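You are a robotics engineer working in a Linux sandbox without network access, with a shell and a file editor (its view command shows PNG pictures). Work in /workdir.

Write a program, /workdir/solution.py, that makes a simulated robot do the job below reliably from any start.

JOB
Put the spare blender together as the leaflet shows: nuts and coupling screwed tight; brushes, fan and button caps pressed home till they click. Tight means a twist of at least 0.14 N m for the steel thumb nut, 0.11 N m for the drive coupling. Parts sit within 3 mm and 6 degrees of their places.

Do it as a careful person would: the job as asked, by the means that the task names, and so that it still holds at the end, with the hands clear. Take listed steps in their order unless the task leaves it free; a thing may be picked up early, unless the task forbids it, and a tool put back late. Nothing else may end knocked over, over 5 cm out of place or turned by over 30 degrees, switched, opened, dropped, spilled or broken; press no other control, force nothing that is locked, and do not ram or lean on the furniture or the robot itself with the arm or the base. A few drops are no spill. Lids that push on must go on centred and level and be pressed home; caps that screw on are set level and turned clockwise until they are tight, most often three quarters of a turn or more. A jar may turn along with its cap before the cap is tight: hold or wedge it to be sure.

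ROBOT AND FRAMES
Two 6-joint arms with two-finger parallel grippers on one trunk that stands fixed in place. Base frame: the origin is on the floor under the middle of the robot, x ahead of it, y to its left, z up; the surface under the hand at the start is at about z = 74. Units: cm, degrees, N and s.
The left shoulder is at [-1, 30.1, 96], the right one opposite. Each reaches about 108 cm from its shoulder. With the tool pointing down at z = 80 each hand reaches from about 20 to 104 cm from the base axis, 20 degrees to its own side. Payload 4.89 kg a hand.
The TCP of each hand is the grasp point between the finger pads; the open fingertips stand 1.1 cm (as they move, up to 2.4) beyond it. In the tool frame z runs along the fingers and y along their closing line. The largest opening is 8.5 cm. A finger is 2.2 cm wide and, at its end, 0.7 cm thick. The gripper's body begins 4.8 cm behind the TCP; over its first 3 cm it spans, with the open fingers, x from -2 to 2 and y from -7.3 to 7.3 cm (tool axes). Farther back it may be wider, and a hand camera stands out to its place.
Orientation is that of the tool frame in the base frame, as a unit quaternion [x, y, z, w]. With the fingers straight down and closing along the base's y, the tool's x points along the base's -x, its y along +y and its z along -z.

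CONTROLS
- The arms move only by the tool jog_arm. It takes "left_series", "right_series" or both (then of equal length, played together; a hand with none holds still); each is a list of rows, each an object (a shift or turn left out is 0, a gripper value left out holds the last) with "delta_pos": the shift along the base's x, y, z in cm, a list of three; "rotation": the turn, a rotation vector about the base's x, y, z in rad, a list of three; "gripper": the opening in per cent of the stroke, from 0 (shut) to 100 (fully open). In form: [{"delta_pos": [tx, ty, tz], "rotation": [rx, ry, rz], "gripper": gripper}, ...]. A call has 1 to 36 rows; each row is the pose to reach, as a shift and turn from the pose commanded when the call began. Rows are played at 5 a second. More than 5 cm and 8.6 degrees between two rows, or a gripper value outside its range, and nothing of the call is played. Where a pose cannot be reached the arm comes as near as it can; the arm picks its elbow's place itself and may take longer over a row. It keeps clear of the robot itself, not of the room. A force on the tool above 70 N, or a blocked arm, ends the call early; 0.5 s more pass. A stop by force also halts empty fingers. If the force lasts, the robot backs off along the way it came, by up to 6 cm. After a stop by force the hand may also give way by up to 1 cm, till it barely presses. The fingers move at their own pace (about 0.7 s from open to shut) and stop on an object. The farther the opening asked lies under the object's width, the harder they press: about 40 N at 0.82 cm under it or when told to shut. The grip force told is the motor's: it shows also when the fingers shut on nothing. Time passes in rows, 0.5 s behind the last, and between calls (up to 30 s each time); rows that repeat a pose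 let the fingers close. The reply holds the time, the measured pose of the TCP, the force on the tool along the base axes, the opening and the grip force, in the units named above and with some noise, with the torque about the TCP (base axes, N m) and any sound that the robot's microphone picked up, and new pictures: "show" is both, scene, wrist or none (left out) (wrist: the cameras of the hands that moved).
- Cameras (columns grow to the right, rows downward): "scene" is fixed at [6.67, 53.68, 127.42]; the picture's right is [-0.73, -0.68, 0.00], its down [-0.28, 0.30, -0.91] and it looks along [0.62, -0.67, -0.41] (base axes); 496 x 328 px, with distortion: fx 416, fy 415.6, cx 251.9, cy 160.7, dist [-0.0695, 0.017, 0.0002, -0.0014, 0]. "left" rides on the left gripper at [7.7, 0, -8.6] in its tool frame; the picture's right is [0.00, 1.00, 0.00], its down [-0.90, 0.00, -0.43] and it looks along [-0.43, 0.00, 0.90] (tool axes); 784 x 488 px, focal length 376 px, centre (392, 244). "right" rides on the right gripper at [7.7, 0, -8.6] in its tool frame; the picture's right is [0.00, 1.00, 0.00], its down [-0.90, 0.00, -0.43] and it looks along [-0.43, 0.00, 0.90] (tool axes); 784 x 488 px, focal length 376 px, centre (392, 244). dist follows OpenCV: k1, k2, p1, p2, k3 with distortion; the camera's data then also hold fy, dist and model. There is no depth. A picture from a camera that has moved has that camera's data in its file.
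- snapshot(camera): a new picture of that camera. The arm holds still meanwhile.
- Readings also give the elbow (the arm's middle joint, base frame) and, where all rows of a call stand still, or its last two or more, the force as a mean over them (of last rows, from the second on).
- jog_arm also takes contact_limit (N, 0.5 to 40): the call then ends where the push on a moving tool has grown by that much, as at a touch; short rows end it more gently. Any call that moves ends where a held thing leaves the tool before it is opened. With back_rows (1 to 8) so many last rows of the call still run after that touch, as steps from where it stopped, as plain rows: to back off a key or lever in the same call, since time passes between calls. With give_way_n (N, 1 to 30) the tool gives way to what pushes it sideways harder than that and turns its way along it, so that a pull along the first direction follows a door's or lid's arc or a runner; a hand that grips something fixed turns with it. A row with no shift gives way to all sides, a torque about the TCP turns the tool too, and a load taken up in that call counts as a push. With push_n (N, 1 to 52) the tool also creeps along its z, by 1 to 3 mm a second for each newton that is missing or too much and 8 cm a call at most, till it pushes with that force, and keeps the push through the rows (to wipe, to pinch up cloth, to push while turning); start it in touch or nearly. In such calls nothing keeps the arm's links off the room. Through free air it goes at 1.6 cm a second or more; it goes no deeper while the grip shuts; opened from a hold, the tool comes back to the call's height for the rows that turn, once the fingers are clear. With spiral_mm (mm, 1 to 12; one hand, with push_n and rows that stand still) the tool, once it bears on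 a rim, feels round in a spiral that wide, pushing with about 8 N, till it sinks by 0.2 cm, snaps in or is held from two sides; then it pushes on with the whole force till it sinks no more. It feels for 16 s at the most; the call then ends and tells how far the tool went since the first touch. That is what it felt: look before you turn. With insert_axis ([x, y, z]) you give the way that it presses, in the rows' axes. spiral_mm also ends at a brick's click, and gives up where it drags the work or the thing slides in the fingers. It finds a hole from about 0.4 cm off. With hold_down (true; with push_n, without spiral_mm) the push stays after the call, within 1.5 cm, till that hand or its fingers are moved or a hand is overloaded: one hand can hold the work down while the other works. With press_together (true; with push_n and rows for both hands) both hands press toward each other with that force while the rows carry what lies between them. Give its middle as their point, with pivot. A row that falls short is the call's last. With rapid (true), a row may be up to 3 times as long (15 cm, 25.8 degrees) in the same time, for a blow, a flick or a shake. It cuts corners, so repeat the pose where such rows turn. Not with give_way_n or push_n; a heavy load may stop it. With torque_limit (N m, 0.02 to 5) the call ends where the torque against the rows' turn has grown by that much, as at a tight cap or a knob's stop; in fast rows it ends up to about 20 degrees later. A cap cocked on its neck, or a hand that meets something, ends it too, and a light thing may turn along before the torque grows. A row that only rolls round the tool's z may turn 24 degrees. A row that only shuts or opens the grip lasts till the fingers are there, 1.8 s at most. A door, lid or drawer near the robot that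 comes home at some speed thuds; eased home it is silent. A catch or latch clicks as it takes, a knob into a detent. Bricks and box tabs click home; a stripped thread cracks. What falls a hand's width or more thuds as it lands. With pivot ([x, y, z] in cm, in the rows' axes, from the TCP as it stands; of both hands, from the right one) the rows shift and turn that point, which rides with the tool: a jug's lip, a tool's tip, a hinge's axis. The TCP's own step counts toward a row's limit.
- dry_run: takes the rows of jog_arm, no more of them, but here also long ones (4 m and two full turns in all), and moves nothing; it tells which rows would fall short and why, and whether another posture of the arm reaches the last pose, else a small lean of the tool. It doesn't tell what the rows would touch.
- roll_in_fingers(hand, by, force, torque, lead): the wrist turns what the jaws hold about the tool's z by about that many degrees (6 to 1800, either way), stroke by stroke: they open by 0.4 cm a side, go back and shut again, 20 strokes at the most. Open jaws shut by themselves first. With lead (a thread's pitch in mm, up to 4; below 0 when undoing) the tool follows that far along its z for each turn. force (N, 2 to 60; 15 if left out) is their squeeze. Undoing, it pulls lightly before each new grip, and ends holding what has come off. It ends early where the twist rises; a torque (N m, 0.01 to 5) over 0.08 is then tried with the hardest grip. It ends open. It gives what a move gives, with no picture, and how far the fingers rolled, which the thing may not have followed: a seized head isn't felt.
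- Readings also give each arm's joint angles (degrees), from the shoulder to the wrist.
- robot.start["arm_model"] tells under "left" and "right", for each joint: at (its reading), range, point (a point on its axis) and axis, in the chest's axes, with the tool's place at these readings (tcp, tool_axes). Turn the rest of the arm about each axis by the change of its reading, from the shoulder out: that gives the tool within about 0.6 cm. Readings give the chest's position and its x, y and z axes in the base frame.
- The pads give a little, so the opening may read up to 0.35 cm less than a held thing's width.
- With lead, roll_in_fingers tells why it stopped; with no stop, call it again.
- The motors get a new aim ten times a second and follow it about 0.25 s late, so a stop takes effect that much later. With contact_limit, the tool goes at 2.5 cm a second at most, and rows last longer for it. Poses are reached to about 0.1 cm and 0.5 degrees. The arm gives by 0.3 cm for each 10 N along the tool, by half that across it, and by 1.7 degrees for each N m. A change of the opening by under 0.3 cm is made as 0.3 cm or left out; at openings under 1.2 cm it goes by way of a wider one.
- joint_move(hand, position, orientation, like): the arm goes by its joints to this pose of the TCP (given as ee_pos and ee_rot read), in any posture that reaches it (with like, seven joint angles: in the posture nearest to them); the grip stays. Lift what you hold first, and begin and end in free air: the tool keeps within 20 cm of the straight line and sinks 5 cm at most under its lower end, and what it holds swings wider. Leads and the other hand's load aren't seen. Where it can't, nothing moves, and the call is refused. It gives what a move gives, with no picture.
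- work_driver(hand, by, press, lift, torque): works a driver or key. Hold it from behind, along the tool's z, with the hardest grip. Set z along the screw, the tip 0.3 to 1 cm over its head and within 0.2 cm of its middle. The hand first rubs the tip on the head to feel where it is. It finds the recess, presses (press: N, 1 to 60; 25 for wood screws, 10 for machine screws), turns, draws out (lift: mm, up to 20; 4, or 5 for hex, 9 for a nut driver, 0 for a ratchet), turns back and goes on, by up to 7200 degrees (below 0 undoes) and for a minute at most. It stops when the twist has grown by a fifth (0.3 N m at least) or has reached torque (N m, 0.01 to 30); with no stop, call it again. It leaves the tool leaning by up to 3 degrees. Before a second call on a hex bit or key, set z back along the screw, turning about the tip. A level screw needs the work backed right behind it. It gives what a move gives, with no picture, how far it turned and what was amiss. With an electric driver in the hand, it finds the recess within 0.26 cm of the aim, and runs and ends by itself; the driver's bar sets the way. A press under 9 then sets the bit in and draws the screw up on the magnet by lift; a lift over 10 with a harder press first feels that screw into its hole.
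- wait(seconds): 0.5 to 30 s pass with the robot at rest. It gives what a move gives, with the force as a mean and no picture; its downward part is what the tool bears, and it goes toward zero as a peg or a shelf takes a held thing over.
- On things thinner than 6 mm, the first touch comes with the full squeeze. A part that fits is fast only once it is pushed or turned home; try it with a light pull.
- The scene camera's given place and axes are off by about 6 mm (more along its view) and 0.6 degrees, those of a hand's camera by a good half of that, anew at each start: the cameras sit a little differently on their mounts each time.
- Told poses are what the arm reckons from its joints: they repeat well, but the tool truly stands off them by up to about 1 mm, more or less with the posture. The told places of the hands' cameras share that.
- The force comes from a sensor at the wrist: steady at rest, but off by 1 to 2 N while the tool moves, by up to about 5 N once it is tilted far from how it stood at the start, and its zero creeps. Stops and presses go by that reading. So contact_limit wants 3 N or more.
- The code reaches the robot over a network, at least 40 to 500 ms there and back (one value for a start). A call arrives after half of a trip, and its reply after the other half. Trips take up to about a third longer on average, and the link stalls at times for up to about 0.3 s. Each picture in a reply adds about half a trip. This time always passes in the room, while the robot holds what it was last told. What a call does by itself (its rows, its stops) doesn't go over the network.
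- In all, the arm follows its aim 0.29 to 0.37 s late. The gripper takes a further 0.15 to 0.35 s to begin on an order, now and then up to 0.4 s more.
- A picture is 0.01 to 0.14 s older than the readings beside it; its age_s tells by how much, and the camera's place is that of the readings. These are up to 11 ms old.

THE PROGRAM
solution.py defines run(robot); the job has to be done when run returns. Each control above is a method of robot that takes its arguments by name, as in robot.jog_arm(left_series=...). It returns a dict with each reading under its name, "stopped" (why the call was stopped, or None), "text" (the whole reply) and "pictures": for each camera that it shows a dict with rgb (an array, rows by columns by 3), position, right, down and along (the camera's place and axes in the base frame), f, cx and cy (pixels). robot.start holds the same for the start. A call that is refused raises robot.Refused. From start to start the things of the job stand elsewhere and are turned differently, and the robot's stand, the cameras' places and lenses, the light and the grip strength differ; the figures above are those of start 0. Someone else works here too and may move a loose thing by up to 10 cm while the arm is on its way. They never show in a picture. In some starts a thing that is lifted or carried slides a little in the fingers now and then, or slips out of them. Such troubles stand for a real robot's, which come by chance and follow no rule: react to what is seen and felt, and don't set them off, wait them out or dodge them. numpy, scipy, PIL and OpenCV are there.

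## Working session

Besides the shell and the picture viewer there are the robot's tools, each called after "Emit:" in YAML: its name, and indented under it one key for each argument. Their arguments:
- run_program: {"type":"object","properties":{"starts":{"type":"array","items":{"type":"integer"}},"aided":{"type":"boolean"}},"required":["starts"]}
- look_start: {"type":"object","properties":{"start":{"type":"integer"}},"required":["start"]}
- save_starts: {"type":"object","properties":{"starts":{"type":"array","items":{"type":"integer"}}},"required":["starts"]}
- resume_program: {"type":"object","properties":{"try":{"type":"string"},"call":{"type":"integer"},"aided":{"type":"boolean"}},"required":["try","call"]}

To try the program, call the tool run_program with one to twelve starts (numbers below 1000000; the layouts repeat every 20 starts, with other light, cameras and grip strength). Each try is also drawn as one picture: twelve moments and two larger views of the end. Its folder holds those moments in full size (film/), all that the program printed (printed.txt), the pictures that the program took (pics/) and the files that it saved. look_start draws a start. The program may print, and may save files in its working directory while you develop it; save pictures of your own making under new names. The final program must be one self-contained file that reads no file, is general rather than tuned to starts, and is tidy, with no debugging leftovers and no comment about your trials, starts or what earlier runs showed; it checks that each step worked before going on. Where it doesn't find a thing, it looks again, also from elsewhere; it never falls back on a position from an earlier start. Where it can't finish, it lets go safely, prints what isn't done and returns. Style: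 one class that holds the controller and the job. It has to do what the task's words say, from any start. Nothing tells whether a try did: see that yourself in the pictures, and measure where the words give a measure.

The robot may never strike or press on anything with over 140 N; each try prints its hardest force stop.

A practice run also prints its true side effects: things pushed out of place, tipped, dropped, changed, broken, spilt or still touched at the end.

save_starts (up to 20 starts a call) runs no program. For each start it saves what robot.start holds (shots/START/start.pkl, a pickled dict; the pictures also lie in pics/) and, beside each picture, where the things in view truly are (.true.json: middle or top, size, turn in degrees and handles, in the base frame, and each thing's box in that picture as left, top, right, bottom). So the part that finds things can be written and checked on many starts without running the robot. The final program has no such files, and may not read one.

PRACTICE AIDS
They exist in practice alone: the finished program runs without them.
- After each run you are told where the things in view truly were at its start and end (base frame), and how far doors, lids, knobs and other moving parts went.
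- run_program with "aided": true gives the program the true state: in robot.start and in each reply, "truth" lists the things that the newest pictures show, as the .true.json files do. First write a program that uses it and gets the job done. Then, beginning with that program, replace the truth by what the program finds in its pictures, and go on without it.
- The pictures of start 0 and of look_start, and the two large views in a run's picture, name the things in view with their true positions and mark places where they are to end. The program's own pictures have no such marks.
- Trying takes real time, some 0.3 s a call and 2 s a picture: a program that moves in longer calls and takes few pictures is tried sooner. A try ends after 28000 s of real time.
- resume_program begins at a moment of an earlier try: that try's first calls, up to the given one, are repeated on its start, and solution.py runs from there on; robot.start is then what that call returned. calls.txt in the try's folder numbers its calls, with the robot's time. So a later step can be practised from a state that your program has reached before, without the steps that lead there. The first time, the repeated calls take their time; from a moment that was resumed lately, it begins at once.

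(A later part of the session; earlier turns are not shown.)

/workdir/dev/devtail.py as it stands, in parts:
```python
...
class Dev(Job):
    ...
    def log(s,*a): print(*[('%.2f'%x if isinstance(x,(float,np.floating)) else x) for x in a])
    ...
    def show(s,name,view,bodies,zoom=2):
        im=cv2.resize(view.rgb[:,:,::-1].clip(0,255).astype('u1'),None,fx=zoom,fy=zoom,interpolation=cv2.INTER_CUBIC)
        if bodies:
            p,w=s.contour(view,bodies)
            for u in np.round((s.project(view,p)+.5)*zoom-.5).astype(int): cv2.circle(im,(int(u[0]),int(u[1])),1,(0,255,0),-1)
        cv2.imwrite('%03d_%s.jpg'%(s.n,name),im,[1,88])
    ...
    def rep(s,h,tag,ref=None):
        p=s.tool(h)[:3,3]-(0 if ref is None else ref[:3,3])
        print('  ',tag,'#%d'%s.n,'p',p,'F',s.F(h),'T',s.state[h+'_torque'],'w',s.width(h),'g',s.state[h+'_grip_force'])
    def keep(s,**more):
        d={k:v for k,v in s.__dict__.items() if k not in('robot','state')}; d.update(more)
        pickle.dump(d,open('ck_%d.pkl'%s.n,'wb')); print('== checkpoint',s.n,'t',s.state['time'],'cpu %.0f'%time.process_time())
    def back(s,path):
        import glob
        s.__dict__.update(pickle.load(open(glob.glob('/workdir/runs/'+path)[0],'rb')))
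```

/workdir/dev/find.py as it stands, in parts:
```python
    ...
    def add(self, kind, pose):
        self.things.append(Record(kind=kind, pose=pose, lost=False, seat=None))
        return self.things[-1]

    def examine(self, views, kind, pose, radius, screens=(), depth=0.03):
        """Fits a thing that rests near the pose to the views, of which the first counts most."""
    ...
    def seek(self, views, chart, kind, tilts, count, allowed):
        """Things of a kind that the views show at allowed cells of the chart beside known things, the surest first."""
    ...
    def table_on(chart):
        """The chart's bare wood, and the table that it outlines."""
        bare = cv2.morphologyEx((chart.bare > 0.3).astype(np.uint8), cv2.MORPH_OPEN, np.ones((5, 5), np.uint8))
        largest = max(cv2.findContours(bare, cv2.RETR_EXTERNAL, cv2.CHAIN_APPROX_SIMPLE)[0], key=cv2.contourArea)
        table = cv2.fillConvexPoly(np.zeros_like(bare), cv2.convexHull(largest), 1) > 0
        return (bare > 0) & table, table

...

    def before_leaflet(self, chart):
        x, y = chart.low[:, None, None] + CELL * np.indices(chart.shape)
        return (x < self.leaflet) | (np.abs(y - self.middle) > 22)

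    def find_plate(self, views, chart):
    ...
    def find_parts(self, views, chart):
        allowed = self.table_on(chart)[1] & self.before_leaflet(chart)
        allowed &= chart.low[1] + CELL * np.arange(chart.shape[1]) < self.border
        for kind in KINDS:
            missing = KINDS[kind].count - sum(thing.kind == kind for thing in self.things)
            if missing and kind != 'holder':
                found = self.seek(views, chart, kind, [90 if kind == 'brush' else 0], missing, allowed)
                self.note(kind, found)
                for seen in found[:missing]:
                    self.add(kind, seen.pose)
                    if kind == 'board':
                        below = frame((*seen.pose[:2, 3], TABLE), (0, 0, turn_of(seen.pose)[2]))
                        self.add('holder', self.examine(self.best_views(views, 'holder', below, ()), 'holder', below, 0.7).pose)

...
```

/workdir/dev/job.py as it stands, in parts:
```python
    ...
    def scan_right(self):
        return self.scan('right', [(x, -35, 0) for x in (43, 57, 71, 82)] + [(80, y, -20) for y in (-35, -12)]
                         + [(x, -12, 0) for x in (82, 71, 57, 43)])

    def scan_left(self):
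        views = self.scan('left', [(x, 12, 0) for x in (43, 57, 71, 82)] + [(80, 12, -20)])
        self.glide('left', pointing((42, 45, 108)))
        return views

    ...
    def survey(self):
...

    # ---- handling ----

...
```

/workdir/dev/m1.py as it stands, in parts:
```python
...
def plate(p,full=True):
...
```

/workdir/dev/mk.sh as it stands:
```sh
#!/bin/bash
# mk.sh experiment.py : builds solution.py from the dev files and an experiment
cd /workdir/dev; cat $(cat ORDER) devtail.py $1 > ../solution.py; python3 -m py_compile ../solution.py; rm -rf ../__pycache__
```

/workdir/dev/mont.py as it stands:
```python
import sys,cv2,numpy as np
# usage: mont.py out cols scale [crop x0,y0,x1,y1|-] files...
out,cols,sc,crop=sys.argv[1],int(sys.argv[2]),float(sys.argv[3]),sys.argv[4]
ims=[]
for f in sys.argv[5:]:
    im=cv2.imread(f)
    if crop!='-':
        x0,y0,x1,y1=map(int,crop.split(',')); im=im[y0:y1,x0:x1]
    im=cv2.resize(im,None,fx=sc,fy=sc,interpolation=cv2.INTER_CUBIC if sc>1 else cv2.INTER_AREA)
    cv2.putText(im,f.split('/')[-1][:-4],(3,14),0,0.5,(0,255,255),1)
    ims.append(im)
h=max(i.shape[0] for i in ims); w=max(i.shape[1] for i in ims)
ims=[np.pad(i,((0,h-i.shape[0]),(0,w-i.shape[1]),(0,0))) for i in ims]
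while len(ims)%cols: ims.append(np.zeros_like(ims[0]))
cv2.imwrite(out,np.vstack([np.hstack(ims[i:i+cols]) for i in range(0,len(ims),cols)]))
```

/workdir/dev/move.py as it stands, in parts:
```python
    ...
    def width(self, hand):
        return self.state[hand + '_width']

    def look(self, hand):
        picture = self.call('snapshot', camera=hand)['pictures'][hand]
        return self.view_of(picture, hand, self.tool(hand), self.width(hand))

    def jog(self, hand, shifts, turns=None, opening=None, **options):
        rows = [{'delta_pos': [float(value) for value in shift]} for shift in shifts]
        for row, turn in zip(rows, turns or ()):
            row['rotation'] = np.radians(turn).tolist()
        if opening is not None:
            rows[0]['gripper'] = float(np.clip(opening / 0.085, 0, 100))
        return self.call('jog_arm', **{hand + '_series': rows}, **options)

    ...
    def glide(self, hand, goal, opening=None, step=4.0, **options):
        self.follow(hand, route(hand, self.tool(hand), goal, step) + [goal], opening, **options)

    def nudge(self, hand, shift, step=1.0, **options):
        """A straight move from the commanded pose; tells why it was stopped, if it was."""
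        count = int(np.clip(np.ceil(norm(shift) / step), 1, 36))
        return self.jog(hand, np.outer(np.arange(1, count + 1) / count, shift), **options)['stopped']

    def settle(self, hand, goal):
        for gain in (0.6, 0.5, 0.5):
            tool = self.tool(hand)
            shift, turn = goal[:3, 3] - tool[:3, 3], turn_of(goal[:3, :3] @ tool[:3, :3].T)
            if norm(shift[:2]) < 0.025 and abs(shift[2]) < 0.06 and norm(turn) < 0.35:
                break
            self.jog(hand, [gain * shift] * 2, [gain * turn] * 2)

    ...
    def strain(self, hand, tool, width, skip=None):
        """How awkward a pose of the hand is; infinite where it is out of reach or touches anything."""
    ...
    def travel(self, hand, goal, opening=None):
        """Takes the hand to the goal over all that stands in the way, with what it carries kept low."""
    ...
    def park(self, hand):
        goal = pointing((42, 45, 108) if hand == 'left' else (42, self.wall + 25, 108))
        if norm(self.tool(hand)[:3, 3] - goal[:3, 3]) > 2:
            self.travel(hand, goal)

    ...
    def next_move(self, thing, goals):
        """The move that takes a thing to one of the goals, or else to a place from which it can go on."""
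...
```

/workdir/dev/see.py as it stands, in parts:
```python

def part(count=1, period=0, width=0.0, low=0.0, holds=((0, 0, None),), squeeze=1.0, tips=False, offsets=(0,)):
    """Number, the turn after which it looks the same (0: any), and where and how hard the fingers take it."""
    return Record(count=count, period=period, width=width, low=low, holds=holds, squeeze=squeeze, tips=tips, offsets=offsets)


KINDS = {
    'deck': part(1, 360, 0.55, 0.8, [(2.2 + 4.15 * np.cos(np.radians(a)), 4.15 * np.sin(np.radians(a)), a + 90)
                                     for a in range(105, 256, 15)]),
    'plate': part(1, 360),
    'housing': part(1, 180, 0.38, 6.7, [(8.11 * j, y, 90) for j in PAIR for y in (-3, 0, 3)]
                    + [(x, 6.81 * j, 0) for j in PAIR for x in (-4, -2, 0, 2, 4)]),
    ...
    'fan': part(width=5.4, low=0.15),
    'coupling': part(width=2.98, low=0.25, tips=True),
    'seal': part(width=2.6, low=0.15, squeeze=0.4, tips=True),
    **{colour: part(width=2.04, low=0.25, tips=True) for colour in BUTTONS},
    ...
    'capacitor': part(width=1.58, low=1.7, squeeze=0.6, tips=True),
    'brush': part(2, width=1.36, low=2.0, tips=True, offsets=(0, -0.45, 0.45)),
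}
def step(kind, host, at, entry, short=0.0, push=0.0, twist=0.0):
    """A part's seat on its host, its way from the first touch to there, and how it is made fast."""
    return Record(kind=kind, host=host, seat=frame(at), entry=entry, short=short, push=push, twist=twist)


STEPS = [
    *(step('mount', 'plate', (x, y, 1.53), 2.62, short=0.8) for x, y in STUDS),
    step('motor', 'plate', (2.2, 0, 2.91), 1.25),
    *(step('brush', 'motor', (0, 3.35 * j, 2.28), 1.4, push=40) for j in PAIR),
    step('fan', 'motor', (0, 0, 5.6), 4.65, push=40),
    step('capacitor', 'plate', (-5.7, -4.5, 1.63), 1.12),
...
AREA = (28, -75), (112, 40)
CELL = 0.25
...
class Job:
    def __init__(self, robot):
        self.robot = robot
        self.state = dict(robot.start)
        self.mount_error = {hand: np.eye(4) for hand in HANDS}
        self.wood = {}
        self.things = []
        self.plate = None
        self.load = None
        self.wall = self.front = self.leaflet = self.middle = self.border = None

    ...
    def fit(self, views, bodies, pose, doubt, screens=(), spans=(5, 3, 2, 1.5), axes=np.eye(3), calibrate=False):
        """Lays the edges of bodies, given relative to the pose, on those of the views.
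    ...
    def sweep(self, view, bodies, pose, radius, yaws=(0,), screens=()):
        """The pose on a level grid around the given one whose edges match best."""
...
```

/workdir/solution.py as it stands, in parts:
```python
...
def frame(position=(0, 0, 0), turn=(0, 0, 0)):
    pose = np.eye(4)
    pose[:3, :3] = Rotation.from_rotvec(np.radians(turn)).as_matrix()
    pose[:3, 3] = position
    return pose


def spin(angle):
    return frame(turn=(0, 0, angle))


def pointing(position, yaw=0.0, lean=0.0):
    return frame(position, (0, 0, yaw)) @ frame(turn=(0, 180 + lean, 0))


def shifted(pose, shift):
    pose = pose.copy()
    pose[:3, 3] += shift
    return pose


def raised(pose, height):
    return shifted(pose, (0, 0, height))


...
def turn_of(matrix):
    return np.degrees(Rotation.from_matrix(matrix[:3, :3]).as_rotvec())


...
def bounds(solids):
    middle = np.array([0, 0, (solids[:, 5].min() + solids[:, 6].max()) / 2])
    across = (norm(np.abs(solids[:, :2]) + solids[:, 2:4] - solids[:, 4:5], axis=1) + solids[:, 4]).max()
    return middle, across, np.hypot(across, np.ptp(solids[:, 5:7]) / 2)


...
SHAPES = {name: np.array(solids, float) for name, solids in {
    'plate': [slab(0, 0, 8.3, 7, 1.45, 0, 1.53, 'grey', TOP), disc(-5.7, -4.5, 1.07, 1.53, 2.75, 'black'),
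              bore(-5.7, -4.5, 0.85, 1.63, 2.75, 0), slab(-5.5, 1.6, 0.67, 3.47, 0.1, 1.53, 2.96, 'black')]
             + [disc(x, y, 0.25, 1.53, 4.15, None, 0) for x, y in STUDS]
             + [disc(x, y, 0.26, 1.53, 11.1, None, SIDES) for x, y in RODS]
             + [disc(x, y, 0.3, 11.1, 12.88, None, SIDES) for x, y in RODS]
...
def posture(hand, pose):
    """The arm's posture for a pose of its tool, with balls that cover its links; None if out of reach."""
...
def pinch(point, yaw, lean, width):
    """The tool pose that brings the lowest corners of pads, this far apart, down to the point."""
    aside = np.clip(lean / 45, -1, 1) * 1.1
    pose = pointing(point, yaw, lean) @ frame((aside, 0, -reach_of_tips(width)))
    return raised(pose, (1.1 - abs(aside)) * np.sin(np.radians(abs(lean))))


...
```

```bash
cd /workdir && cut -c1-260 runs/010_start2/printed.txt | head -150
```

```text
calib [ 58.91 -16.99  74.01] [-0.01  0.06  0.17] [ 0.32 -0.03  0.1   0.02  0.    0.47  0.24  0.16 -0.27 -0.21  0.38 -0.19] 0.81 5
left [-0.   -0.   -0.   -0.   -0.   -0.    0.13  0.11 -0.02  0.01  0.04  0.15] 0.78
   housing [('0.65', (71.1, 8.6)), ('0.23', (72.2, -6.4))]
   motor [('0.52', (53.7, -32.2)), ('0.14', (76.5, -10.4))]
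   block [('0.56', (58.5, -0.5)), ('0.36', (72.9, -10.1))]
   board [('0.56', (74.0, -9.6)), ('0.17', (83.7, 3.9))]
   fan [('0.56', (75.9, -23.8)), ('0.28', (85.4, 6.6))]
   coupling [('0.68', (43.6, -21.5)), ('0.33', (75.0, -12.0))]
   seal [('0.70', (41.6, -1.5)), ('0.26', (45.0, -42.8))]
   green [('0.75', (42.7, -51.2))]
   blue [('0.69', (46.2, -9.0)), ('0.16', (67.3, -6.1))]
   yellow [('0.76', (45.1, -38.1)), ('0.25', (50.7, 0.6))]
   red [('0.74', (44.7, -31.0))]
   mount [('0.66', (49.8, -3.8)), ('0.64', (55.4, 12.0)), ('0.64', (51.4, 9.9)), ('0.49', (76.9, -3.0))]
   nut [('0.66', (44.6, -42.5)), ('0.62', (61.5, -31.9)), ('0.23', (67.4, -6.3))]
   capacitor [('0.62', (67.0, -6.1)), ('0.19', (61.9, -56.5))]
   brush [('0.46', (51.2, 3.0)), ('0.34', (50.3, 14.0)), ('0.30', (51.8, 18.4))]
== checkpoint 42 t 51.1 cpu 18
#### step 0 mount
plan mount right 7.65 direct [ 58.42 -19.69  76.34] tool z [ 0.  0. -1.] x [-0.67 -0.75  0.  ]
seen mount [49.89 -3.84 73.99] [ 0.1  -0.01 -0.01] [ 0.   -0.01  0.  ] match 0.89 paint 0.66 spread [0.07 0.11 0.35]
   at #51 p [ 0.04 -0.01  0.01] F [ 0.9 -1.   0.2] T [0.13, 0.14, -0.01] w 3.0 g 0.0
   grip #52 p [ 0.05 -0.01  0.02] F [ 0.6 -1.1  0.3] T [0.15, 0.08, -0.01] w 1.35 g 13.8
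   lifted #53 p [0.02 0.   2.48] F [ 0.9  0.2 -0.3] T [-0.03, 0.12, -0.02] w 1.35 g 13.2
held [-0.11  0.06  0.16 -0.   -1.34 -0.  ] match 0.62 31
held [-0.07  0.01  0.16  0.03  0.65 -0.  ] match 0.48 33
group [-0.01 -0.01  0.03] [-0.02  0.1   0.1 ] match 0.83 374
host plate [-0.   -0.    0.   -0.04  0.06 -0.  ] match 0.83 376 spread [0.07 0.1  0.17]
== checkpoint 56 t 84.1 cpu 22
   above #57 p [0.01 0.01 2.24] F [ 0.4  0.8 -0.1] T [-0.12, 0.06, 0.0] w 1.35 g 13.0
   down #58 p [ 0.04  0.   -0.06] F [2.6 1.2 0.3] T [-0.02, -0.01, 0.01] w 1.49 g 22.7
   open #59 p [ 58.46 -19.7   79.05] F [ 0.5  0.2 -0.4] T [-0.03, 0.07, 0.0] w 2.21 g 0.1
placed [ 0.02  0.    0.11  0.02 -0.07  0.  ] 0.55 33
== checkpoint 62 t 94.0 cpu 22
#### step 1 mount
plan mount right 7.75 direct [ 58.4  -14.3   76.37] tool z [ 0. -0. -1.] x [-0.67  0.74  0.  ]
seen mount [55.49 11.96 74.  ] [ 0.11 -0.01  0.01] [ 0.   -0.02  0.  ] match 0.88 paint 0.70 spread [0.12 0.07 0.35]
   at #73 p [ 0.01 -0.   -0.01] F [0.5 0.1 0.1] T [-0.02, 0.06, 0.0] w 3.0 g 0.1
   grip #74 p [ 0.01 -0.   -0.01] F [ 0.8  0.  -0.1] T [-0.01, 0.11, 0.0] w 1.32 g 13.3
   lifted #75 p [ 0.04 -0.02  2.51] F [ 0.4  0.2 -1.1] T [-0.03, 0.04, -0.02] w 1.32 g 12.7
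held [-0.15  0.03  0.15 -0.05  2.12  0.01] match 0.37 30
held [-0.04 -0.02 -0.09 -0.02 -3.51 -0.01] match 0.30 32
group [-0.    0.05  0.  ] [0.02 0.1  0.16] match 0.81 406
host plate [ 0.    0.    0.    0.04 -0.01 -0.02] match 0.80 389 spread [0.07 0.1  0.15]
== checkpoint 78 t 119.6 cpu 25
   above #82 p [0.01 0.03 2.32] F [ 0.8  0.1 -0.2] T [-0.01, 0.11, 0.0] w 1.32 g 13.2
   down #83 p [ 0.   -0.   -0.18] F [ 0.5  0.6 -1.1] T [-0.08, 0.06, 0.01] w 1.49 g 22.7
   open #84 p [ 58.42 -14.27  79.02] F [ 0.7  0.8 -1. ] T [-0.12, 0.09, 0.01] w 2.21 g 0.1
placed [ 0.   -0.01  0.01  0.03 -0.15 -0.  ] 0.63 26
== checkpoint 87 t 132.9 cpu 25
#### step 2 mount
plan mount right 1.18 direct [ 63.81 -19.65  76.37] tool z [ 0.  0. -1.] x [-1. -0.  0.]
seen mount [51.48  9.92 73.99] [ 0.11 -0.   -0.01] [ 0.01 -0.01  0.  ] match 0.90 paint 0.68 spread [0.06 0.11 0.33]
   at #94 p [-0.    0.01 -0.01] F [1.  1.  0.1] T [-0.13, 0.15, 0.01] w 3.0 g 0.1
   grip #95 p [ 0.01  0.01 -0.  ] F [0.6 0.6 0. ] T [-0.09, 0.08, 0.01] w 1.35 g 16.2
   lifted #96 p [-0.01 -0.01  2.51] F [ 0.1 -0.5 -0.5] T [0.06, 0.01, -0.01] w 1.35 g 16.1
held [-0.14  0.06  0.23  0.01 -1.3   0.  ] match 0.71 32
held [-0.06  0.02  0.19  0.01 -1.15  0.  ] match 0.66 32
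group [ 0.04 -0.03 -0.05] [0.08 0.07 0.13] match 0.81 445
host plate [ 0.    0.   -0.01  0.05  0.02 -0.06] match 0.81 334 spread [0.08 0.07 0.15]
== checkpoint 99 t 154.3 cpu 26
   above #103 p [-0.03  0.03  2.21] F [ 0.2  0.5 -0.6] T [-0.06, 0.04, 0.01] w 1.35 g 16.7
   down #104 p [ 0.04 -0.   -0.21] F [ 0.5  0.2 -0.6] T [-0.02, 0.07, 0.02] w 1.55 g 23.2
   open #105 p [ 63.9  -19.7   78.91] F [ 0.3  0.2 -0.8] T [-0.02, 0.04, 0.01] w 2.28 g 0.0
placed [-0.01  0.01 -0.   -0.01 -0.15 -0.  ] 0.69 52
== checkpoint 108 t 167.8 cpu 26
#### step 3 mount
plan mount right 2.90 direct [ 63.84 -14.28  76.32] tool z [ 0. -0. -1.] x [-1. -0.  0.]
seen mount [77.02 -3.11 74.05] [ 0.1  -0.07  0.06] [ 0.01 -0.01  0.  ] match 0.90 paint 0.66 spread [0.06 0.11 0.34]
   at #117 p [-0.03  0.08  0.  ] F [ 0.3  0.3 -0.5] T [-0.03, 0.04, 0.0] w 2.97 g 0.1
   grip #118 p [-0.03  0.08  0.  ] F [ 0.1  0.4 -0.4] T [-0.04, 0.0, 0.0] w 1.39 g 17.0
   lifted #119 p [-0.06  0.05  2.51] F [ 0.6  0.5 -0.3] T [-0.06, 0.07, -0.01] w 1.39 g 17.5
held [-0.1   0.06  0.15  0.01 -4.14  0.03] match 0.55 32
held [-0.16  0.01  0.25 -0.03  1.34  0.01] match 0.44 33
group [-0.   -0.03 -0.02] [0.11 0.1  0.18] match 0.82 453
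host plate [-0.    0.01 -0.01 -0.17  0.   -0.03] match 0.84 290 spread [0.08 0.07 0.15]
== checkpoint 122 t 189.6 cpu 26
   above #126 p [ 0.05 -0.01  2.23] F [0.8 0.4 0.1] T [-0.04, 0.11, 0.01] w 1.32 g 15.7
   #127 jog_arm stopped in row 7 (right hand): touch
   down #127 p [-0.02 -0.01  1.32] F [ 0.6  0.3 -0.8] T [-0.03, 0.08, 0.0] w 1.49 g 19.7
   #128 jog_arm the right tool went since the first touch: [0.07, 0.07, -0.02] | stopped in row 3 (right hand): it sank and bears again, or is held from two sides; the commanded pose is now the measured one
   spiral #128 p [ 0.06  0.05 -0.68] F [0.4 0.3 0.6] T [0.02, 0.03, 0.01] w 1.49 g 20.9
   open #129 p [ 63.98 -14.24  78.43] F [0.3 0.1 0.2] T [-0.01, 0.03, 0.01] w 2.31 g 0.0
placed [ 0.02  0.04  0.12 -0.13 -0.14  0.  ] 0.72 51
== checkpoint 132 t 208.6 cpu 26
#### step 4 motor
plan motor right 0.40 direct [ 61.15 -17.    76.87] tool z [ 0.  0. -1.] x [ 0. -1.  0.]
seen motor [ 53.74 -32.23  73.96] [ 0.04 -0.04 -0.03] [-0.03  0.02 -0.09] match 0.81 paint 0.64 spread [0.04 0.06 0.18]
   at #142 p [-0.03 -0.02  0.07] F [ 1.   0.1 -0.4] T [0.0, 0.13, 0.0] w 6.47 g 0.0
   grip #143 p [-0.1  -0.01  0.18] F [-0.2  0.8  1.5] T [-0.08, -0.01, -0.05] w 4.88 g 39.7
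   lifted #144 p [-0.07  0.    2.46] F [ 0.4  0.  -5.3] T [0.0, 0.08, 0.0] w 4.88 g 40.1
held [0.01 0.03 0.03 0.27 0.16 0.03] match 0.76 413
held [ 0.    0.06  0.41  0.31 -0.65 -2.01] match 0.69 416
group [-0.01  0.03  0.05] [-0.07  0.08  0.25] match 0.84 399
host plate [-0.   -0.   -0.   -0.02 -0.02 -0.01] match 0.87 369 spread [0.08 0.09 0.18]
== checkpoint 147 t 230.7 cpu 27
   above #151 p [-0.05 -0.02  1.68] F [ 0.9 -0.4 -4.8] T [-0.05, 0.1, 0.0] w 4.88 g 39.1
   #152 jog_arm stopped in row 4 (right hand): touch
   down #152 p [0.05 0.   1.56] F [ 1.9  0.5 -3.6] T [-0.09, 0.08, -0.09] w 4.88 g 39.2
   #153 jog_arm the right tool went since the first touch: [0.0, 0.04, -1.08] | stopped in row 3 (right hand): it sank and bears again, or is held from two sides; the commanded pose is now the measured one
   spiral #153 p [0.02 0.03 0.47] F [ 0.6 -0.3 -2.6] T [-0.03, 0.01, -0.02] w 4.88 g 39.4
   open #154 p [ 61.16 -16.94  83.41] F [ 0.5  0.  -0.7] T [0.01, 0.07, 0.01] w 5.81 g 0.1
placed [-0.05  0.03  0.03 -0.21  0.1   1.23] 0.67 431
== checkpoint 157 t 246.7 cpu 27
#### step 5 brush
plan brush right 18.80 relay [58.52 -2.86 75.24] tool z [ 0.26  0.66 -0.71] x [-0.61  0.35 -0.71]
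seen brush [51.27  2.93 74.7 ] [ 0.1  -0.05  0.02] [ 0.01 -0.    0.8 ] match 0.61 paint 0.59 spread [0.1  0.17 0.65]
   at #169 p [ 0.02 -0.04 -0.03] F [ 2.4 -0.9 -2.6] T [0.36, 0.32, 0.26] w 2.81 g 0.0
   grip #170 p [ 0.02 -0.04 -0.03] F [ 2.3 -1.1 -2.7] T [0.4, 0.31, 0.26] w 1.39 g 32.5
   lifted #171 p [ 0.02 -0.05  2.52] F [ 1.7 -0.3 -3.7] T [0.4, 0.22, 0.16] w 1.39 g 32.7
held [-0.07 -0.01  0.07  0.03  5.6  -0.06] match 0.77 48
held [ 0.12 -0.03 -0.18  0.05  0.84 -0.01] match 0.67 48
group [ 0.05 -0.03  0.06] [-0.02 -0.02  0.16] match 0.79 156
host block [ 0.01 -0.   -0.   -0.06 -0.07 -0.1 ] match 0.78 154 spread [0.38 0.13 0.21]
   above #176 p [0.02 0.01 0.96] F [ 3.3 -3.3  2.4] T [0.49, 0.53, 0.16] w 1.39 g 32.3
   #177 jog_arm stopped in row 6 (right hand): touch
   down #177 p [-0.02  0.02  0.47] F [ 3.1 -1.8  1.7] T [0.31, 0.47, 0.04] w 1.39 g 32.1
   #178 jog_arm the right tool went since the first touch: [-0.06, -0.05, 0.0]
   spiral #178 p [-0.02 -0.04 -0.38] F [ 5.4 -4.7 11.5] T [0.36, 0.39, 0.13] w 1.39 g 32.6
   open #179 p [56.88 -1.96 78.44] F [ 3.1 -2.9  1.7] T [0.41, 0.44, 0.13] w 2.24 g 0.1
plan brush right 9.85 direct [ 61.15 -20.31  79.21] tool z [ 0. -0. -1.] x [-0.31 -0.95  0.  ]
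seen brush [58.5  -3.1  74.42] [-0.07 -0.21 -0.06] [ 0.   -0.01  0.  ] match 0.79 paint 0.66 spread [0.16 0.1  0.47]
   at #192 p [0.06 0.11 0.02] F [ 0.8  0.5 -0.3] T [-0.07, 0.09, -0.01] w 2.77 g 0.1
   grip #193 p [0.09 0.03 0.02] F [ 1.1  0.1 -0.7] T [-0.02, 0.15, 0.0] w 1.35 g 39.1
   lifted #194 p [0.07 0.03 2.47] F [ 0.3  0.2 -1.5] T [-0.03, 0.01, -0.01] w 1.35 g 39.1
held [-0.05  0.04 -0.01 -0.09 -1.4  -0.09] match 0.47 32
held [-0.06  0.06 -0.06 -0.36 -0.84 -0.12] match 0.44 36
group [-0.    0.04  0.01] [-0.09  0.04  0.32] match 0.74 642
host motor [-0.05 -0.    0.04 -0.12  0.14  0.98] match 0.72 248 spread [0.12 0.2  0.35]
== checkpoint 197 t 332.7 cpu 35
   above #201 p [ 0.02 -0.03  1.8 ] F [ 0.1  0.5 -0.3] T [-0.06, 0.0, 0.0] w 1.35 g 39.1
   #202 jog_arm stopped in row 7 (right hand): touch
   down #202 p [ 0.06 -0.06  0.82] F [ 0.5 -0.1 -2.6] T [0.06, 0.03, 0.02] w 1.35 g 39.2
   #203 jog_arm the right tool went since the first touch: [0.16, -0.2, -0.3] | stopped in row 3 (right hand): it sank and bears again, or is held from two sides; the commanded pose is now the measured one
   spiral #203 p [ 0.22 -0.24  0.38] F [ 1.4 -0.4 -1. ] T [-0.06, -0.09, -0.02] w 1.35 g 39.3
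   #204 jog_arm heard: snap
   push #204 p [ 0.18 -0.16 -0.34] F [-7.7 -2.8 35.9] T [0.26, 0.21, 0.04] w 1.35 g 39.5
   open #205 p [ 61.24 -20.73  83.38] F [-0.5 -0.8 -0.8] T [0.11, -0.08, 0.0] w 2.24 g 0.0
placed [ 0.1  -0.06 -0.1   0.4   0.34 -0.01] 0.80 43
== checkpoint 208 t 355.7 cpu 35
#### step 6 brush
plan brush right 25.72 relay [58.57 -2.89 75.31] tool z [-0.24 -0.44 -0.87] x [ 0.48 -0.13  0.87]
seen brush [50.63 14.3  74.77] [0.38 0.33 0.09] [-0.    0.    7.65] match 0.71 paint 0.47 spread [0.11 0.16 0.29]
   at #220 p [-0.08  0.02 -0.02] F [-0.4 -0.4  0.8] T [0.07, -0.23, -0.01] w 2.77 g 0.0
   grip #221 p [-0.08  0.02 -0.02] F [-0.2 -0.2  0.7] T [0.05, -0.2, -0.02] w 1.39 g 38.6
   lifted #222 p [-0.09  0.04  2.51] F [ 0.6 -0.2  0.3] T [0.02, -0.1, -0.08] w 1.39 g 38.2
held [-0.07  0.01  0.09 -0.19  1.52 -1.14] match 0.71 28
   #224 jog_arm stopped in row 12 (right hand): the held thing left the tool; the commanded pose is now the measured one
Traceback (most recent call last):
```

```bash
cd /workdir && ls runs/010_start2/*.jpg | xargs -n1 basename | tr '\n' ' '; cd runs/010_start2; python3 ../../dev/mont.py ../../view/a.jpg 3 0.62 380,150,1190,900 145_held.jpg 147_held.jpg 157_placed.jpg 172_held.jpg 197_host.jpg 208_placed.jpg
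```

```text
046_seen.jpg 054_held.jpg 056_held.jpg 056_host.jpg 062_placed.jpg 066_seen.jpg 076_held.jpg 078_held.jpg 078_host.jpg 087_placed.jpg 091_seen.jpg 097_held.jpg 099_held.jpg 099_host.jpg 108_placed.jpg 112_seen.jpg 120_held.jpg 122_held.jpg 122_host.jpg 132_placed.jpg 136_seen.jpg 145_held.jpg 147_held.jpg 147_host.jpg 157_placed.jpg 161_seen.jpg 172_held.jpg 174_held.jpg 174_host.jpg 184_seen.jpg 195_held.jpg 197_held.jpg 197_host.jpg 208_placed.jpg 212_seen.jpg 223_held.jpg 
```

View /workdir/view/a.jpg

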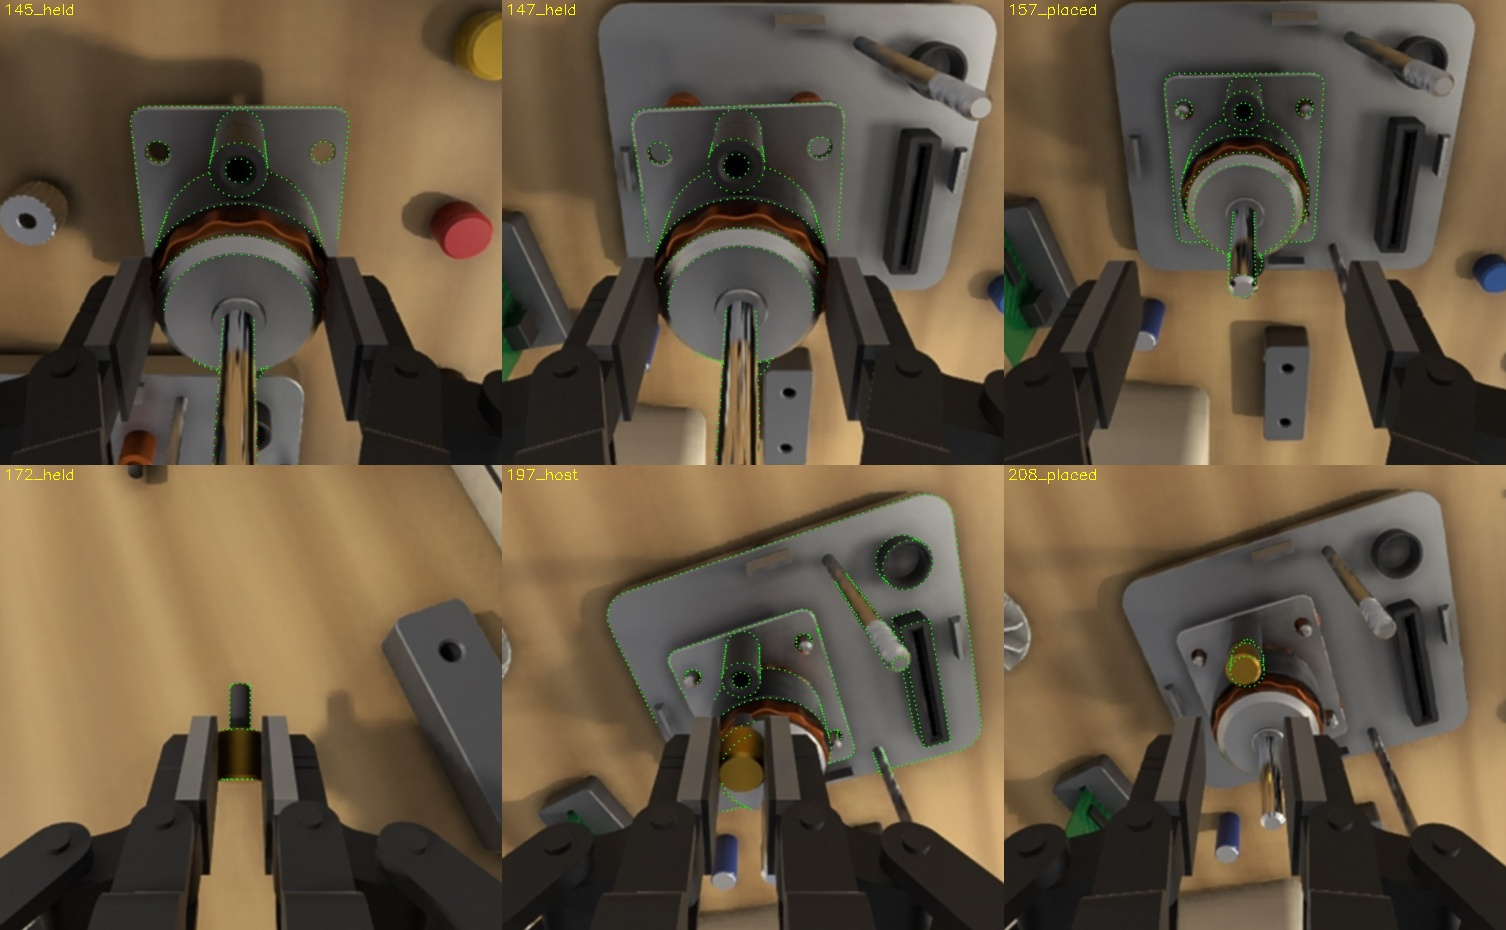

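```bash
cd /workdir
python3 - <<'E'
s=open('/workdir/dev/job.py').read()
s=s[:s.index("    # ---- handling ----")]
s+='''    def look_around(self, point):
        """Views from above of the table around a point."""
        hand = 'right' if posture('right', pointing((point[0] + 9, point[1] + 6, 100))) or point[1] < -5 else 'left'
        if hand == 'left':
            self.park('right')
        views = []
        for x, y in ((-3, -7), (-3, 7), (12, 7), (12, -7)):
            place = np.array([point[0] + x, max(point[1] + y, self.wall + 22), 97])
            poses = [pointing(place - (back, 0, 0), 0, -2 * back) for back in (0, 6, 12)]
            pose = next((pose for pose in poses if np.isfinite(self.strain(hand, pose, 8.5))), None)
            if pose is not None:
                self.travel(hand, pose, 8.5)
                views.append(self.look(hand))
        self.park('left')
        return views

    def search(self, thing):
        """Finds a thing that was moved or has fallen: first near its last place, then on the whole table."""
        last = thing.pose[:2, 3]
        for wide in (False, True):
            if wide:
                self.travel('right', pointing((50, -35, 104)))
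            views = self.scan_left() + self.scan_right() if wide else self.look_around(last)
            if not views:
                continue
            chart = self.chart(views, *(AREA if wide else (last - 17, last + 17)))
            allowed = self.on_table(chart)
            x, y = chart.low[:, None, None] + CELL * np.indices(chart.shape)
            for kind, place in self.decoys:
                allowed &= (np.hypot(x - place[0], y - place[1]) > 1.5) | (kind != thing.kind)
            found = self.seek(views, chart, thing.kind, KINDS[thing.kind].tilts, 1, allowed)
            self.log('search', thing.kind, wide, [(round(f.score, 2), f.pose[:3, 3], f.pose[2, 2].round()) for f in found[:3]])
            if found and found[0].score > (0.2 if wide else 0.33):
                thing.pose, thing.lost, thing.sure = found[0].pose, False, False
                return
        raise RuntimeError(f'the {thing.kind} is not to be seen')

    # ---- handling ----

    def side_view(self, hand, tool, width):
        """A second place near the tool's pose from which the hand's camera sees the same things."""
        for bearing in (180, 135, 225, 90, 270):
            way = spin(bearing)[:3, :3] @ np.cross(tool[:3, 1], (0, 0, -1))
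            pose = shifted(tool, 6 * way + (0, 0, 3))
            arm, gaps = self.gaps(hand, pose, width, self.load and self.load.thing, self.load)
            if arm and arm.bend > 12 and gaps.min() > 1:
                return pose
        return raised(tool, 5)

    def sight(self, plan):
        """Measures a thing from two places over it; tells whether the plan still holds."""
        hand, thing, opening = plan.hand, plan.thing, plan.width + 1.4
        above = raised(thing.pose @ inverse(plan.hold), 5)
        self.travel(hand, self.side_view(hand, above, opening), opening)
        views = [self.look(hand)]
        self.travel(hand, above)
        views.insert(0, self.look(hand))
        seen = self.examine(views, thing.kind, thing.pose, 1.0, self.bodies(thing), 0.15)
        self.log('seen', thing.kind, seen.pose[:3, 3], seen.pose[:3, 3] - thing.pose[:3, 3], seen.change[3:], 'match', seen.match, 'paint', seen.paint, 'spread', 10 * seen.spread[:3])
        self.show('seen', views[0], [(SHAPES[thing.kind], seen.pose)])
        if seen.match < 0.4 or seen.paint < 0.15:
            thing.lost = True
            if not thing.sure:
                self.decoys.append((thing.kind, thing.pose[:2, 3]))
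            raise RuntimeError(f'the {thing.kind} is not where it was')
        change = inverse(thing.pose) @ seen.pose
        thing.pose, thing.sure = seen.pose, True
        return norm(change[:3, 3]) < 0.6 and norm(turn_of(change)) < 5

    def take(self, plan):
        hand, thing = plan.hand, plan.thing
        tool = thing.pose @ inverse(plan.hold)
        self.glide(hand, raised(tool, 3), step=2.5)
        self.settle(hand, raised(tool, 3))
        if self.nudge(hand, (0, 0, -3), 0.5, contact_limit=8):
            self.nudge(hand, (0, 0, 4))
            raise RuntimeError(f'the fingers met something over the {thing.kind}')
        self.settle(hand, tool)
        self.rep(hand, 'at', tool)
        hold = inverse(self.tool(hand)) @ thing.pose
        self.grip(hand, max(plan.width - KINDS[thing.kind].squeeze, 0))
        self.rep(hand, 'grip', tool)
        hold[1, 3] = plan.hold[1, 3]
        self.load = Record(hand=hand, thing=thing, hold=hold, width=plan.width, source=thing.pose, offset=0.0)
        self.nudge(hand, (0, 0, 2.5), 0.5)
        self.rep(hand, 'lifted', tool)
        self.check_hold(self.look(hand), True)

    def gripping(self):
        hand = self.load.hand
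        return self.state[hand + '_grip_force'] > 4 and abs(self.width(hand) - self.load.width) < 0.5

    def check_hold(self, view, first=False):
        """Measures how the held thing sits in the fingers."""
        load = self.load
        if not self.gripping():
            raise RuntimeError(f'the {load.thing.kind} is not in the fingers')
        tool, solids = self.tool(load.hand), SHAPES[load.thing.kind]
        grip = tool @ frame((0, 0, 1.8))
        body, small = [(solids, inverse(grip) @ tool @ load.hold)], bounds(solids)[2] < 3
        doubt = (0.005, 0.05, 0.5, 0.1, 0.1, 0.1) if small else (0.3, 0.1, 0.5, 1, 4, 3)
        fits = [self.fit([view], body, raised(grip, -slide), doubt, spans=(7, 5, 3, 2, 1.5), axes=tool[:3, :3]) for slide in (0, 0.3, 0.6)]
        found = max(fits, key=lambda seen: seen.match)
        change = inverse(grip) @ found.pose
        self.log('held', load.thing.kind, change[:3, 3], turn_of(change), 'match', np.array([f.match for f in fits]), found.count)
        self.show('held', view, [(solids, found.pose @ body[0][1])])
        if not small:
            load.hold = inverse(tool) @ found.pose @ body[0][1]
        elif first:
            load.hold[1, 3] += change[1, 3]
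            load.offset = change[2, 3] if abs(change[2, 3]) < 0.15 else 0.0
        if small and abs(change[2, 3] - load.offset) > 0.15:
            self.log('SLID')

    def assembly(self):
        return [thing for thing in self.things if thing.seat]

    def locate(self, view, host):
        """Finds the host in a view, with all that is put together on the plate if it belongs there."""
        group = self.assembly() if host.seat else [host]
        screens = [(SHAPES[thing.kind], thing.pose) for thing in self.things
                   if not thing.lost and not any(thing is other for other in group + [self.load and self.load.thing])]
        if self.load:
            screens.append((SHAPES[self.load.thing.kind], self.tool(self.load.hand) @ self.load.hold))
        bodies = [(SHAPES[thing.kind], inverse(host.pose) @ thing.pose) for thing in group]
        found = self.fit([view], bodies, self.sweep(view, bodies, host.pose, 0.6, screens=screens), (0.5, 0.5, 0.15, 0.1, 0.1, 3), screens)
        self.log('group', found.pose[:3, 3] - host.pose[:3, 3], turn_of(found.pose), 'match', found.match, found.count)
        for thing, (_, offset) in zip(group, bodies):
            thing.pose = found.pose @ offset
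        screens += [(SHAPES[thing.kind], thing.pose) for thing in group if thing is not host]
        found = self.fit([view], [(SHAPES[host.kind], np.eye(4))], host.pose, (0.15, 0.15, 0.05, 0.3, 0.3, 3), screens, (7, 5, 4, 3, 2, 1.5))
        self.log('host', host.kind, found.change, 'match', found.match, found.count, 'spread', 10 * found.spread[:3])
        host.pose = found.pose
        self.show('host', view, [(SHAPES[thing.kind], thing.pose) for thing in group])

    def release(self, rise=3.0):
        load = self.load
        load.thing.pose = self.tool(load.hand) @ load.hold
        self.load = None
        self.grip(load.hand, max(load.width + 0.7, 1.4))
        self.rep(load.hand, 'open')
        self.nudge(load.hand, (0, 0, rise), 1.0)

    def sink(self, tool, beyond):
        """Goes down to a little beyond a pose, again after each touch that gives; tells how far above it the hand stays."""
        hand = self.load.hand
        left = np.inf
        while True:
            before, left = left, self.tool(hand)[2, 3] - tool[2, 3]
            if before - left < 0.1 or left < 0.1:
                return left
            stopped = self.nudge(hand, (0, 0, -left - beyond), max(0.2, left / 24), contact_limit=8)
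            self.rep(hand, 'down', tool)
            if not self.gripping():
                raise RuntimeError(f'the {self.load.thing.kind} has left the fingers')
            if not stopped:
                return self.tool(hand)[2, 3] - tool[2, 3]

    def lower(self, goal, entry, beyond):
        """Sinks the held thing along its guide to the goal; tells how far above it the thing stays."""
        hand = self.load.hand
        tool = goal @ inverse(self.load.hold)
        self.glide(hand, raised(tool, entry + 0.5), step=1.5)
        self.settle(hand, raised(tool, entry + 0.5))
        self.rep(hand, 'above', tool)
        left = self.sink(tool, beyond)
        if left > max(entry - 0.45, 0.3):
            self.jog(hand, np.zeros((3, 3)), push_n=8, spiral_mm=4, insert_axis=[0, 0, -1])
            self.rep(hand, 'spiral', tool)
        return self.tool(hand)[2, 3] - tool[2, 3]

    def hover(self, plan, host, entry):
        hand = plan.hand
        offset = inverse(host.pose) @ plan.goal
        self.travel(hand, raised(plan.goal @ inverse(self.load.hold), entry + 3))
        view = self.look(hand)
        self.check_hold(view)
        self.locate(view, host)
        return host.pose @ offset

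    def find(self, kind):
        return next(thing for thing in self.things if thing.kind == kind)

    def set_down(self, plan):
        hand, thing = plan.hand, plan.thing
        if thing.kind == 'brush':
            goal = self.hover(plan, self.find('block'), 0.6)
            self.lower(goal, 0.6, 0)
            self.release()
            thing.pose = raised(goal, -0.85)
        else:
            tool = plan.goal @ inverse(self.load.hold)
            self.travel(hand, raised(tool, 1.2))
            self.sink(tool, 0.3)
            self.release()
            thing.pose = plan.goal

    def fetch(self, step):
        """Takes a part for the step in the right hand, by way of a resting place if need be."""
        for _ in range(8):
            seat = raised(self.find(step.host).pose @ step.seat, step.short)
            goals = [seat @ spin(yaw) for yaw in range(0, 360, KINDS[step.kind].period or 12)]
            things = [thing for thing in self.things if thing.kind == step.kind and not thing.seat]
            for thing in things:
                if thing.lost:
                    self.search(thing)
            plan = min(filter(None, (self.next_move(thing, goals) for thing in things)), key=lambda plan: plan.strain, default=None)
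            if not plan:
                raise RuntimeError(f'no hand can get at the {step.kind}')
            self.log('plan', step.kind, plan.hand, plan.strain, 'direct' if plan.goals is goals else 'relay', plan.goal[:3, 3],
                     'tool z', (plan.thing.pose @ inverse(plan.hold))[:3, 2], 'x', (plan.goal @ inverse(plan.hold))[:3, 0])
            self.park('right' if plan.hand == 'left' else 'left')
            if self.sight(plan):
                self.take(plan)
                if plan.goals is goals:
                    return plan
                self.set_down(plan)
        raise RuntimeError(f'the {step.kind} does not stay where it is put')

    def recover(self):
        """Empties the hand after a mishap."""
        if self.load:
            load = self.load
            load.thing.pose = self.tool(load.hand) @ load.hold
            if not self.gripping():
                load.thing.lost, self.load = True, None
                self.nudge(load.hand, (0, 0, 4))
            else:
                raise ValueError('still held')
'''
open('/workdir/dev/job.py','w').write(s)
s=open('/workdir/dev/find.py').read()
s=s.replace("lost=False, seat=None)","lost=False, sure=False, seat=None)")
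s=s.replace('''    def before_leaflet(self, chart):
        x, y = chart.low[:, None, None] + CELL * np.indices(chart.shape)
        return (x < self.leaflet) | (np.abs(y - self.middle) > 22)
''','''    def on_table(self, chart):
        """The cells of a chart that belong to this job's part of the table."""
        x, y = chart.low[:, None, None] + CELL * np.indices(chart.shape)
        return ((x < self.leaflet) | (np.abs(y - self.middle) > 22)) & (x > self.front) & (y > self.wall) & (y < self.border)
''')
s=s.replace('''        allowed = self.table_on(chart)[1] & self.before_leaflet(chart)
        allowed &= chart.low[1] + CELL * np.arange(chart.shape[1]) < self.border
''','''        allowed = self.table_on(chart)[1] & self.on_table(chart)
''')
open('/workdir/dev/find.py','w').write(s)
s=open('/workdir/dev/see.py').read()
s=s.replace("squeeze=1.0, tips=False, offsets=(0,)):","squeeze=1.0, tilts=(0,), offsets=(0,)):").replace("squeeze=squeeze, tips=tips,","squeeze=squeeze, tilts=tilts,")
s=s.replace("low=2.0, tips=True","low=2.0, tilts=(90, 180)").replace("squeeze=0.4, tips=True","squeeze=0.4").replace("2.98, low=0.25, tips=True","2.98, low=0.25")
s=s.replace("tips=True","tilts=(0, 90)")
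s=s.replace("        self.things = []\n","        self.things = []\n        self.decoys = []\n")
open('/workdir/dev/see.py','w').write(s)
s=open('/workdir/dev/move.py').read()
s=s.replace("for gain in (0.6, 0.5, 0.5):","for gain in (0.7, 0.5, 0.5, 0.5, 0.5, 0.5):").replace("norm(shift[:2]) < 0.025 and abs(shift[2]) < 0.06 and norm(turn) < 0.35","norm(shift[:2]) < 0.035 and abs(shift[2]) < 0.07 and norm(turn) < 0.4")
open('/workdir/dev/move.py','w').write(s)
E
cat > dev/x1.py <<'E'
def do(j,step):
    h='right'
    print('#### step',j.k,step.kind)
    plan=j.fetch(step); host=j.find(step.host)
    goal=j.hover(plan,host,step.entry-step.short)
    tool=goal@inverse(j.load.hold)
    j.keep(goal=goal)
    left=j.lower(goal,step.entry-step.short,0 if step.short else .3)
    if not step.short:
        for f in (8,16,26,36,46) if step.push else (8,):
            r=j.jog(h,np.zeros((4,3)),push_n=f); j.rep(h,'push %d'%f,tool)
            if 'heard' in r['text']: break
        j.nudge(h,(0,0,0.03*f)); j.rep(h,'relaxed',tool)
    j.release(3)
    plan.thing.pose=host.pose@step.seat; plan.thing.seat=True
    up=raised(tool,max(step.entry,3)+4 if step.kind!='housing' else 8)
    j.travel(h,up); v=j.look(h); j.travel(h,j.side_view(h,up,2)); v2=j.look(h)
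    r=j.fit([v,v2],[(SHAPES[step.kind],np.eye(4))],plan.thing.pose,(.2,.2,.4,.5,.5,2),j.bodies(plan.thing),(8,6,4,3,2,1.5))
    j.log('placed',r.change,r.match,r.count); j.show('placed',v,[(SHAPES[step.kind],r.pose)]); j.show('placed2',v2,[])
    j.k+=1; j.keep()
def upto(j,n):
    fails=0
    while j.k<n and fails<6:
        try: do(j,STEPS[j.k])
        except RuntimeError as e:
            print('!!!!',e); fails+=1; j.recover()
def run(robot):
    j=Dev(robot)
    j.survey(); j.keep()
    upto(j,12)
E
dev/mk.sh x1.py; cat > /tmp/d.py <<'E'
exec(open('/workdir/dev/off.py').read())
s=3
j=Job(Record(start={})); j.things,j.wall,j.leaflet,j.front,j.border=pickle.load(open(f'/workdir/data/th_{s}.pkl','rb'))
j.plate=[t for t in j.things if t.kind=='plate'][0]; j.middle=j.plate.pose[1,3]
m=[t for t in j.things if t.kind=='motor'][0]; m.pose=j.plate.pose@frame((2.2,0,2.93))
b=[t for t in j.things if t.kind=='brush'][0]
print([t.kind for t in j.things])
for y in(3.35,-3.35):
  for yaw in range(0,360,12):
    for off in (0,.45,-.45):
        T=m.pose@frame((0,y,2.28+2.0),(0,0,yaw))@frame((off,0,0))@pinch((0,0,0),0,0,1.36)
        arm,g=j.gaps('right',T,2.06,b)
        if g[1:].min()>0.08: print(y,yaw,off,'%.1f'%j.strain('right',T,2.06,b),g[:9])
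E
python3 /tmp/d.py
```

```text
['deck', 'plate', 'housing', 'motor', 'block', 'board', 'holder', 'fan', 'coupling', 'seal', 'green', 'blue', 'yellow', 'red', 'mount', 'mount', 'mount', 'mount', 'nut', 'nut', 'capacitor', 'brush', 'brush']
3.35 96 0 9.1 [16.54  7.31 20.97 34.77  0.74  9.    0.12  9.    9.  ]
3.35 96 0.45 10.2 [16.72  7.31 21.01 34.32  0.29  9.    0.26  9.    9.  ]
3.35 108 0.45 7.1 [16.7   7.31 21.02 34.21  1.18  9.    0.17  9.    9.  ]
3.35 276 0 9.1 [16.54  7.31 20.97 30.31  0.74  9.    0.12  9.    9.  ]
3.35 276 -0.45 10.2 [16.72  7.31 21.01 29.87  0.29  9.    0.26  9.    9.  ]
3.35 288 -0.45 7.1 [16.7   7.31 21.02 30.    1.18  9.    0.17  9.    9.  ]
-3.35 72 -0.45 7.1 [13.76  7.31 21.02 41.77  9.    1.18  0.17  9.    9.  ]
-3.35 84 0 9.1 [13.93  7.31 20.97 41.47  9.    0.74  0.12  9.    9.  ]
-3.35 84 -0.45 10.2 [13.76  7.31 21.01 41.92  9.    0.29  0.26  9.    9.  ]
-3.35 252 0.45 7.1 [13.76  7.31 21.02 37.55  9.    1.18  0.17  9.    9.  ]
-3.35 264 0 9.2 [13.93  7.31 20.97 37.01  9.    0.74  0.12  9.    9.  ]
-3.35 264 0.45 10.2 [13.76  7.31 21.01 37.46  9.    0.29  0.26  9.    9.  ]
```

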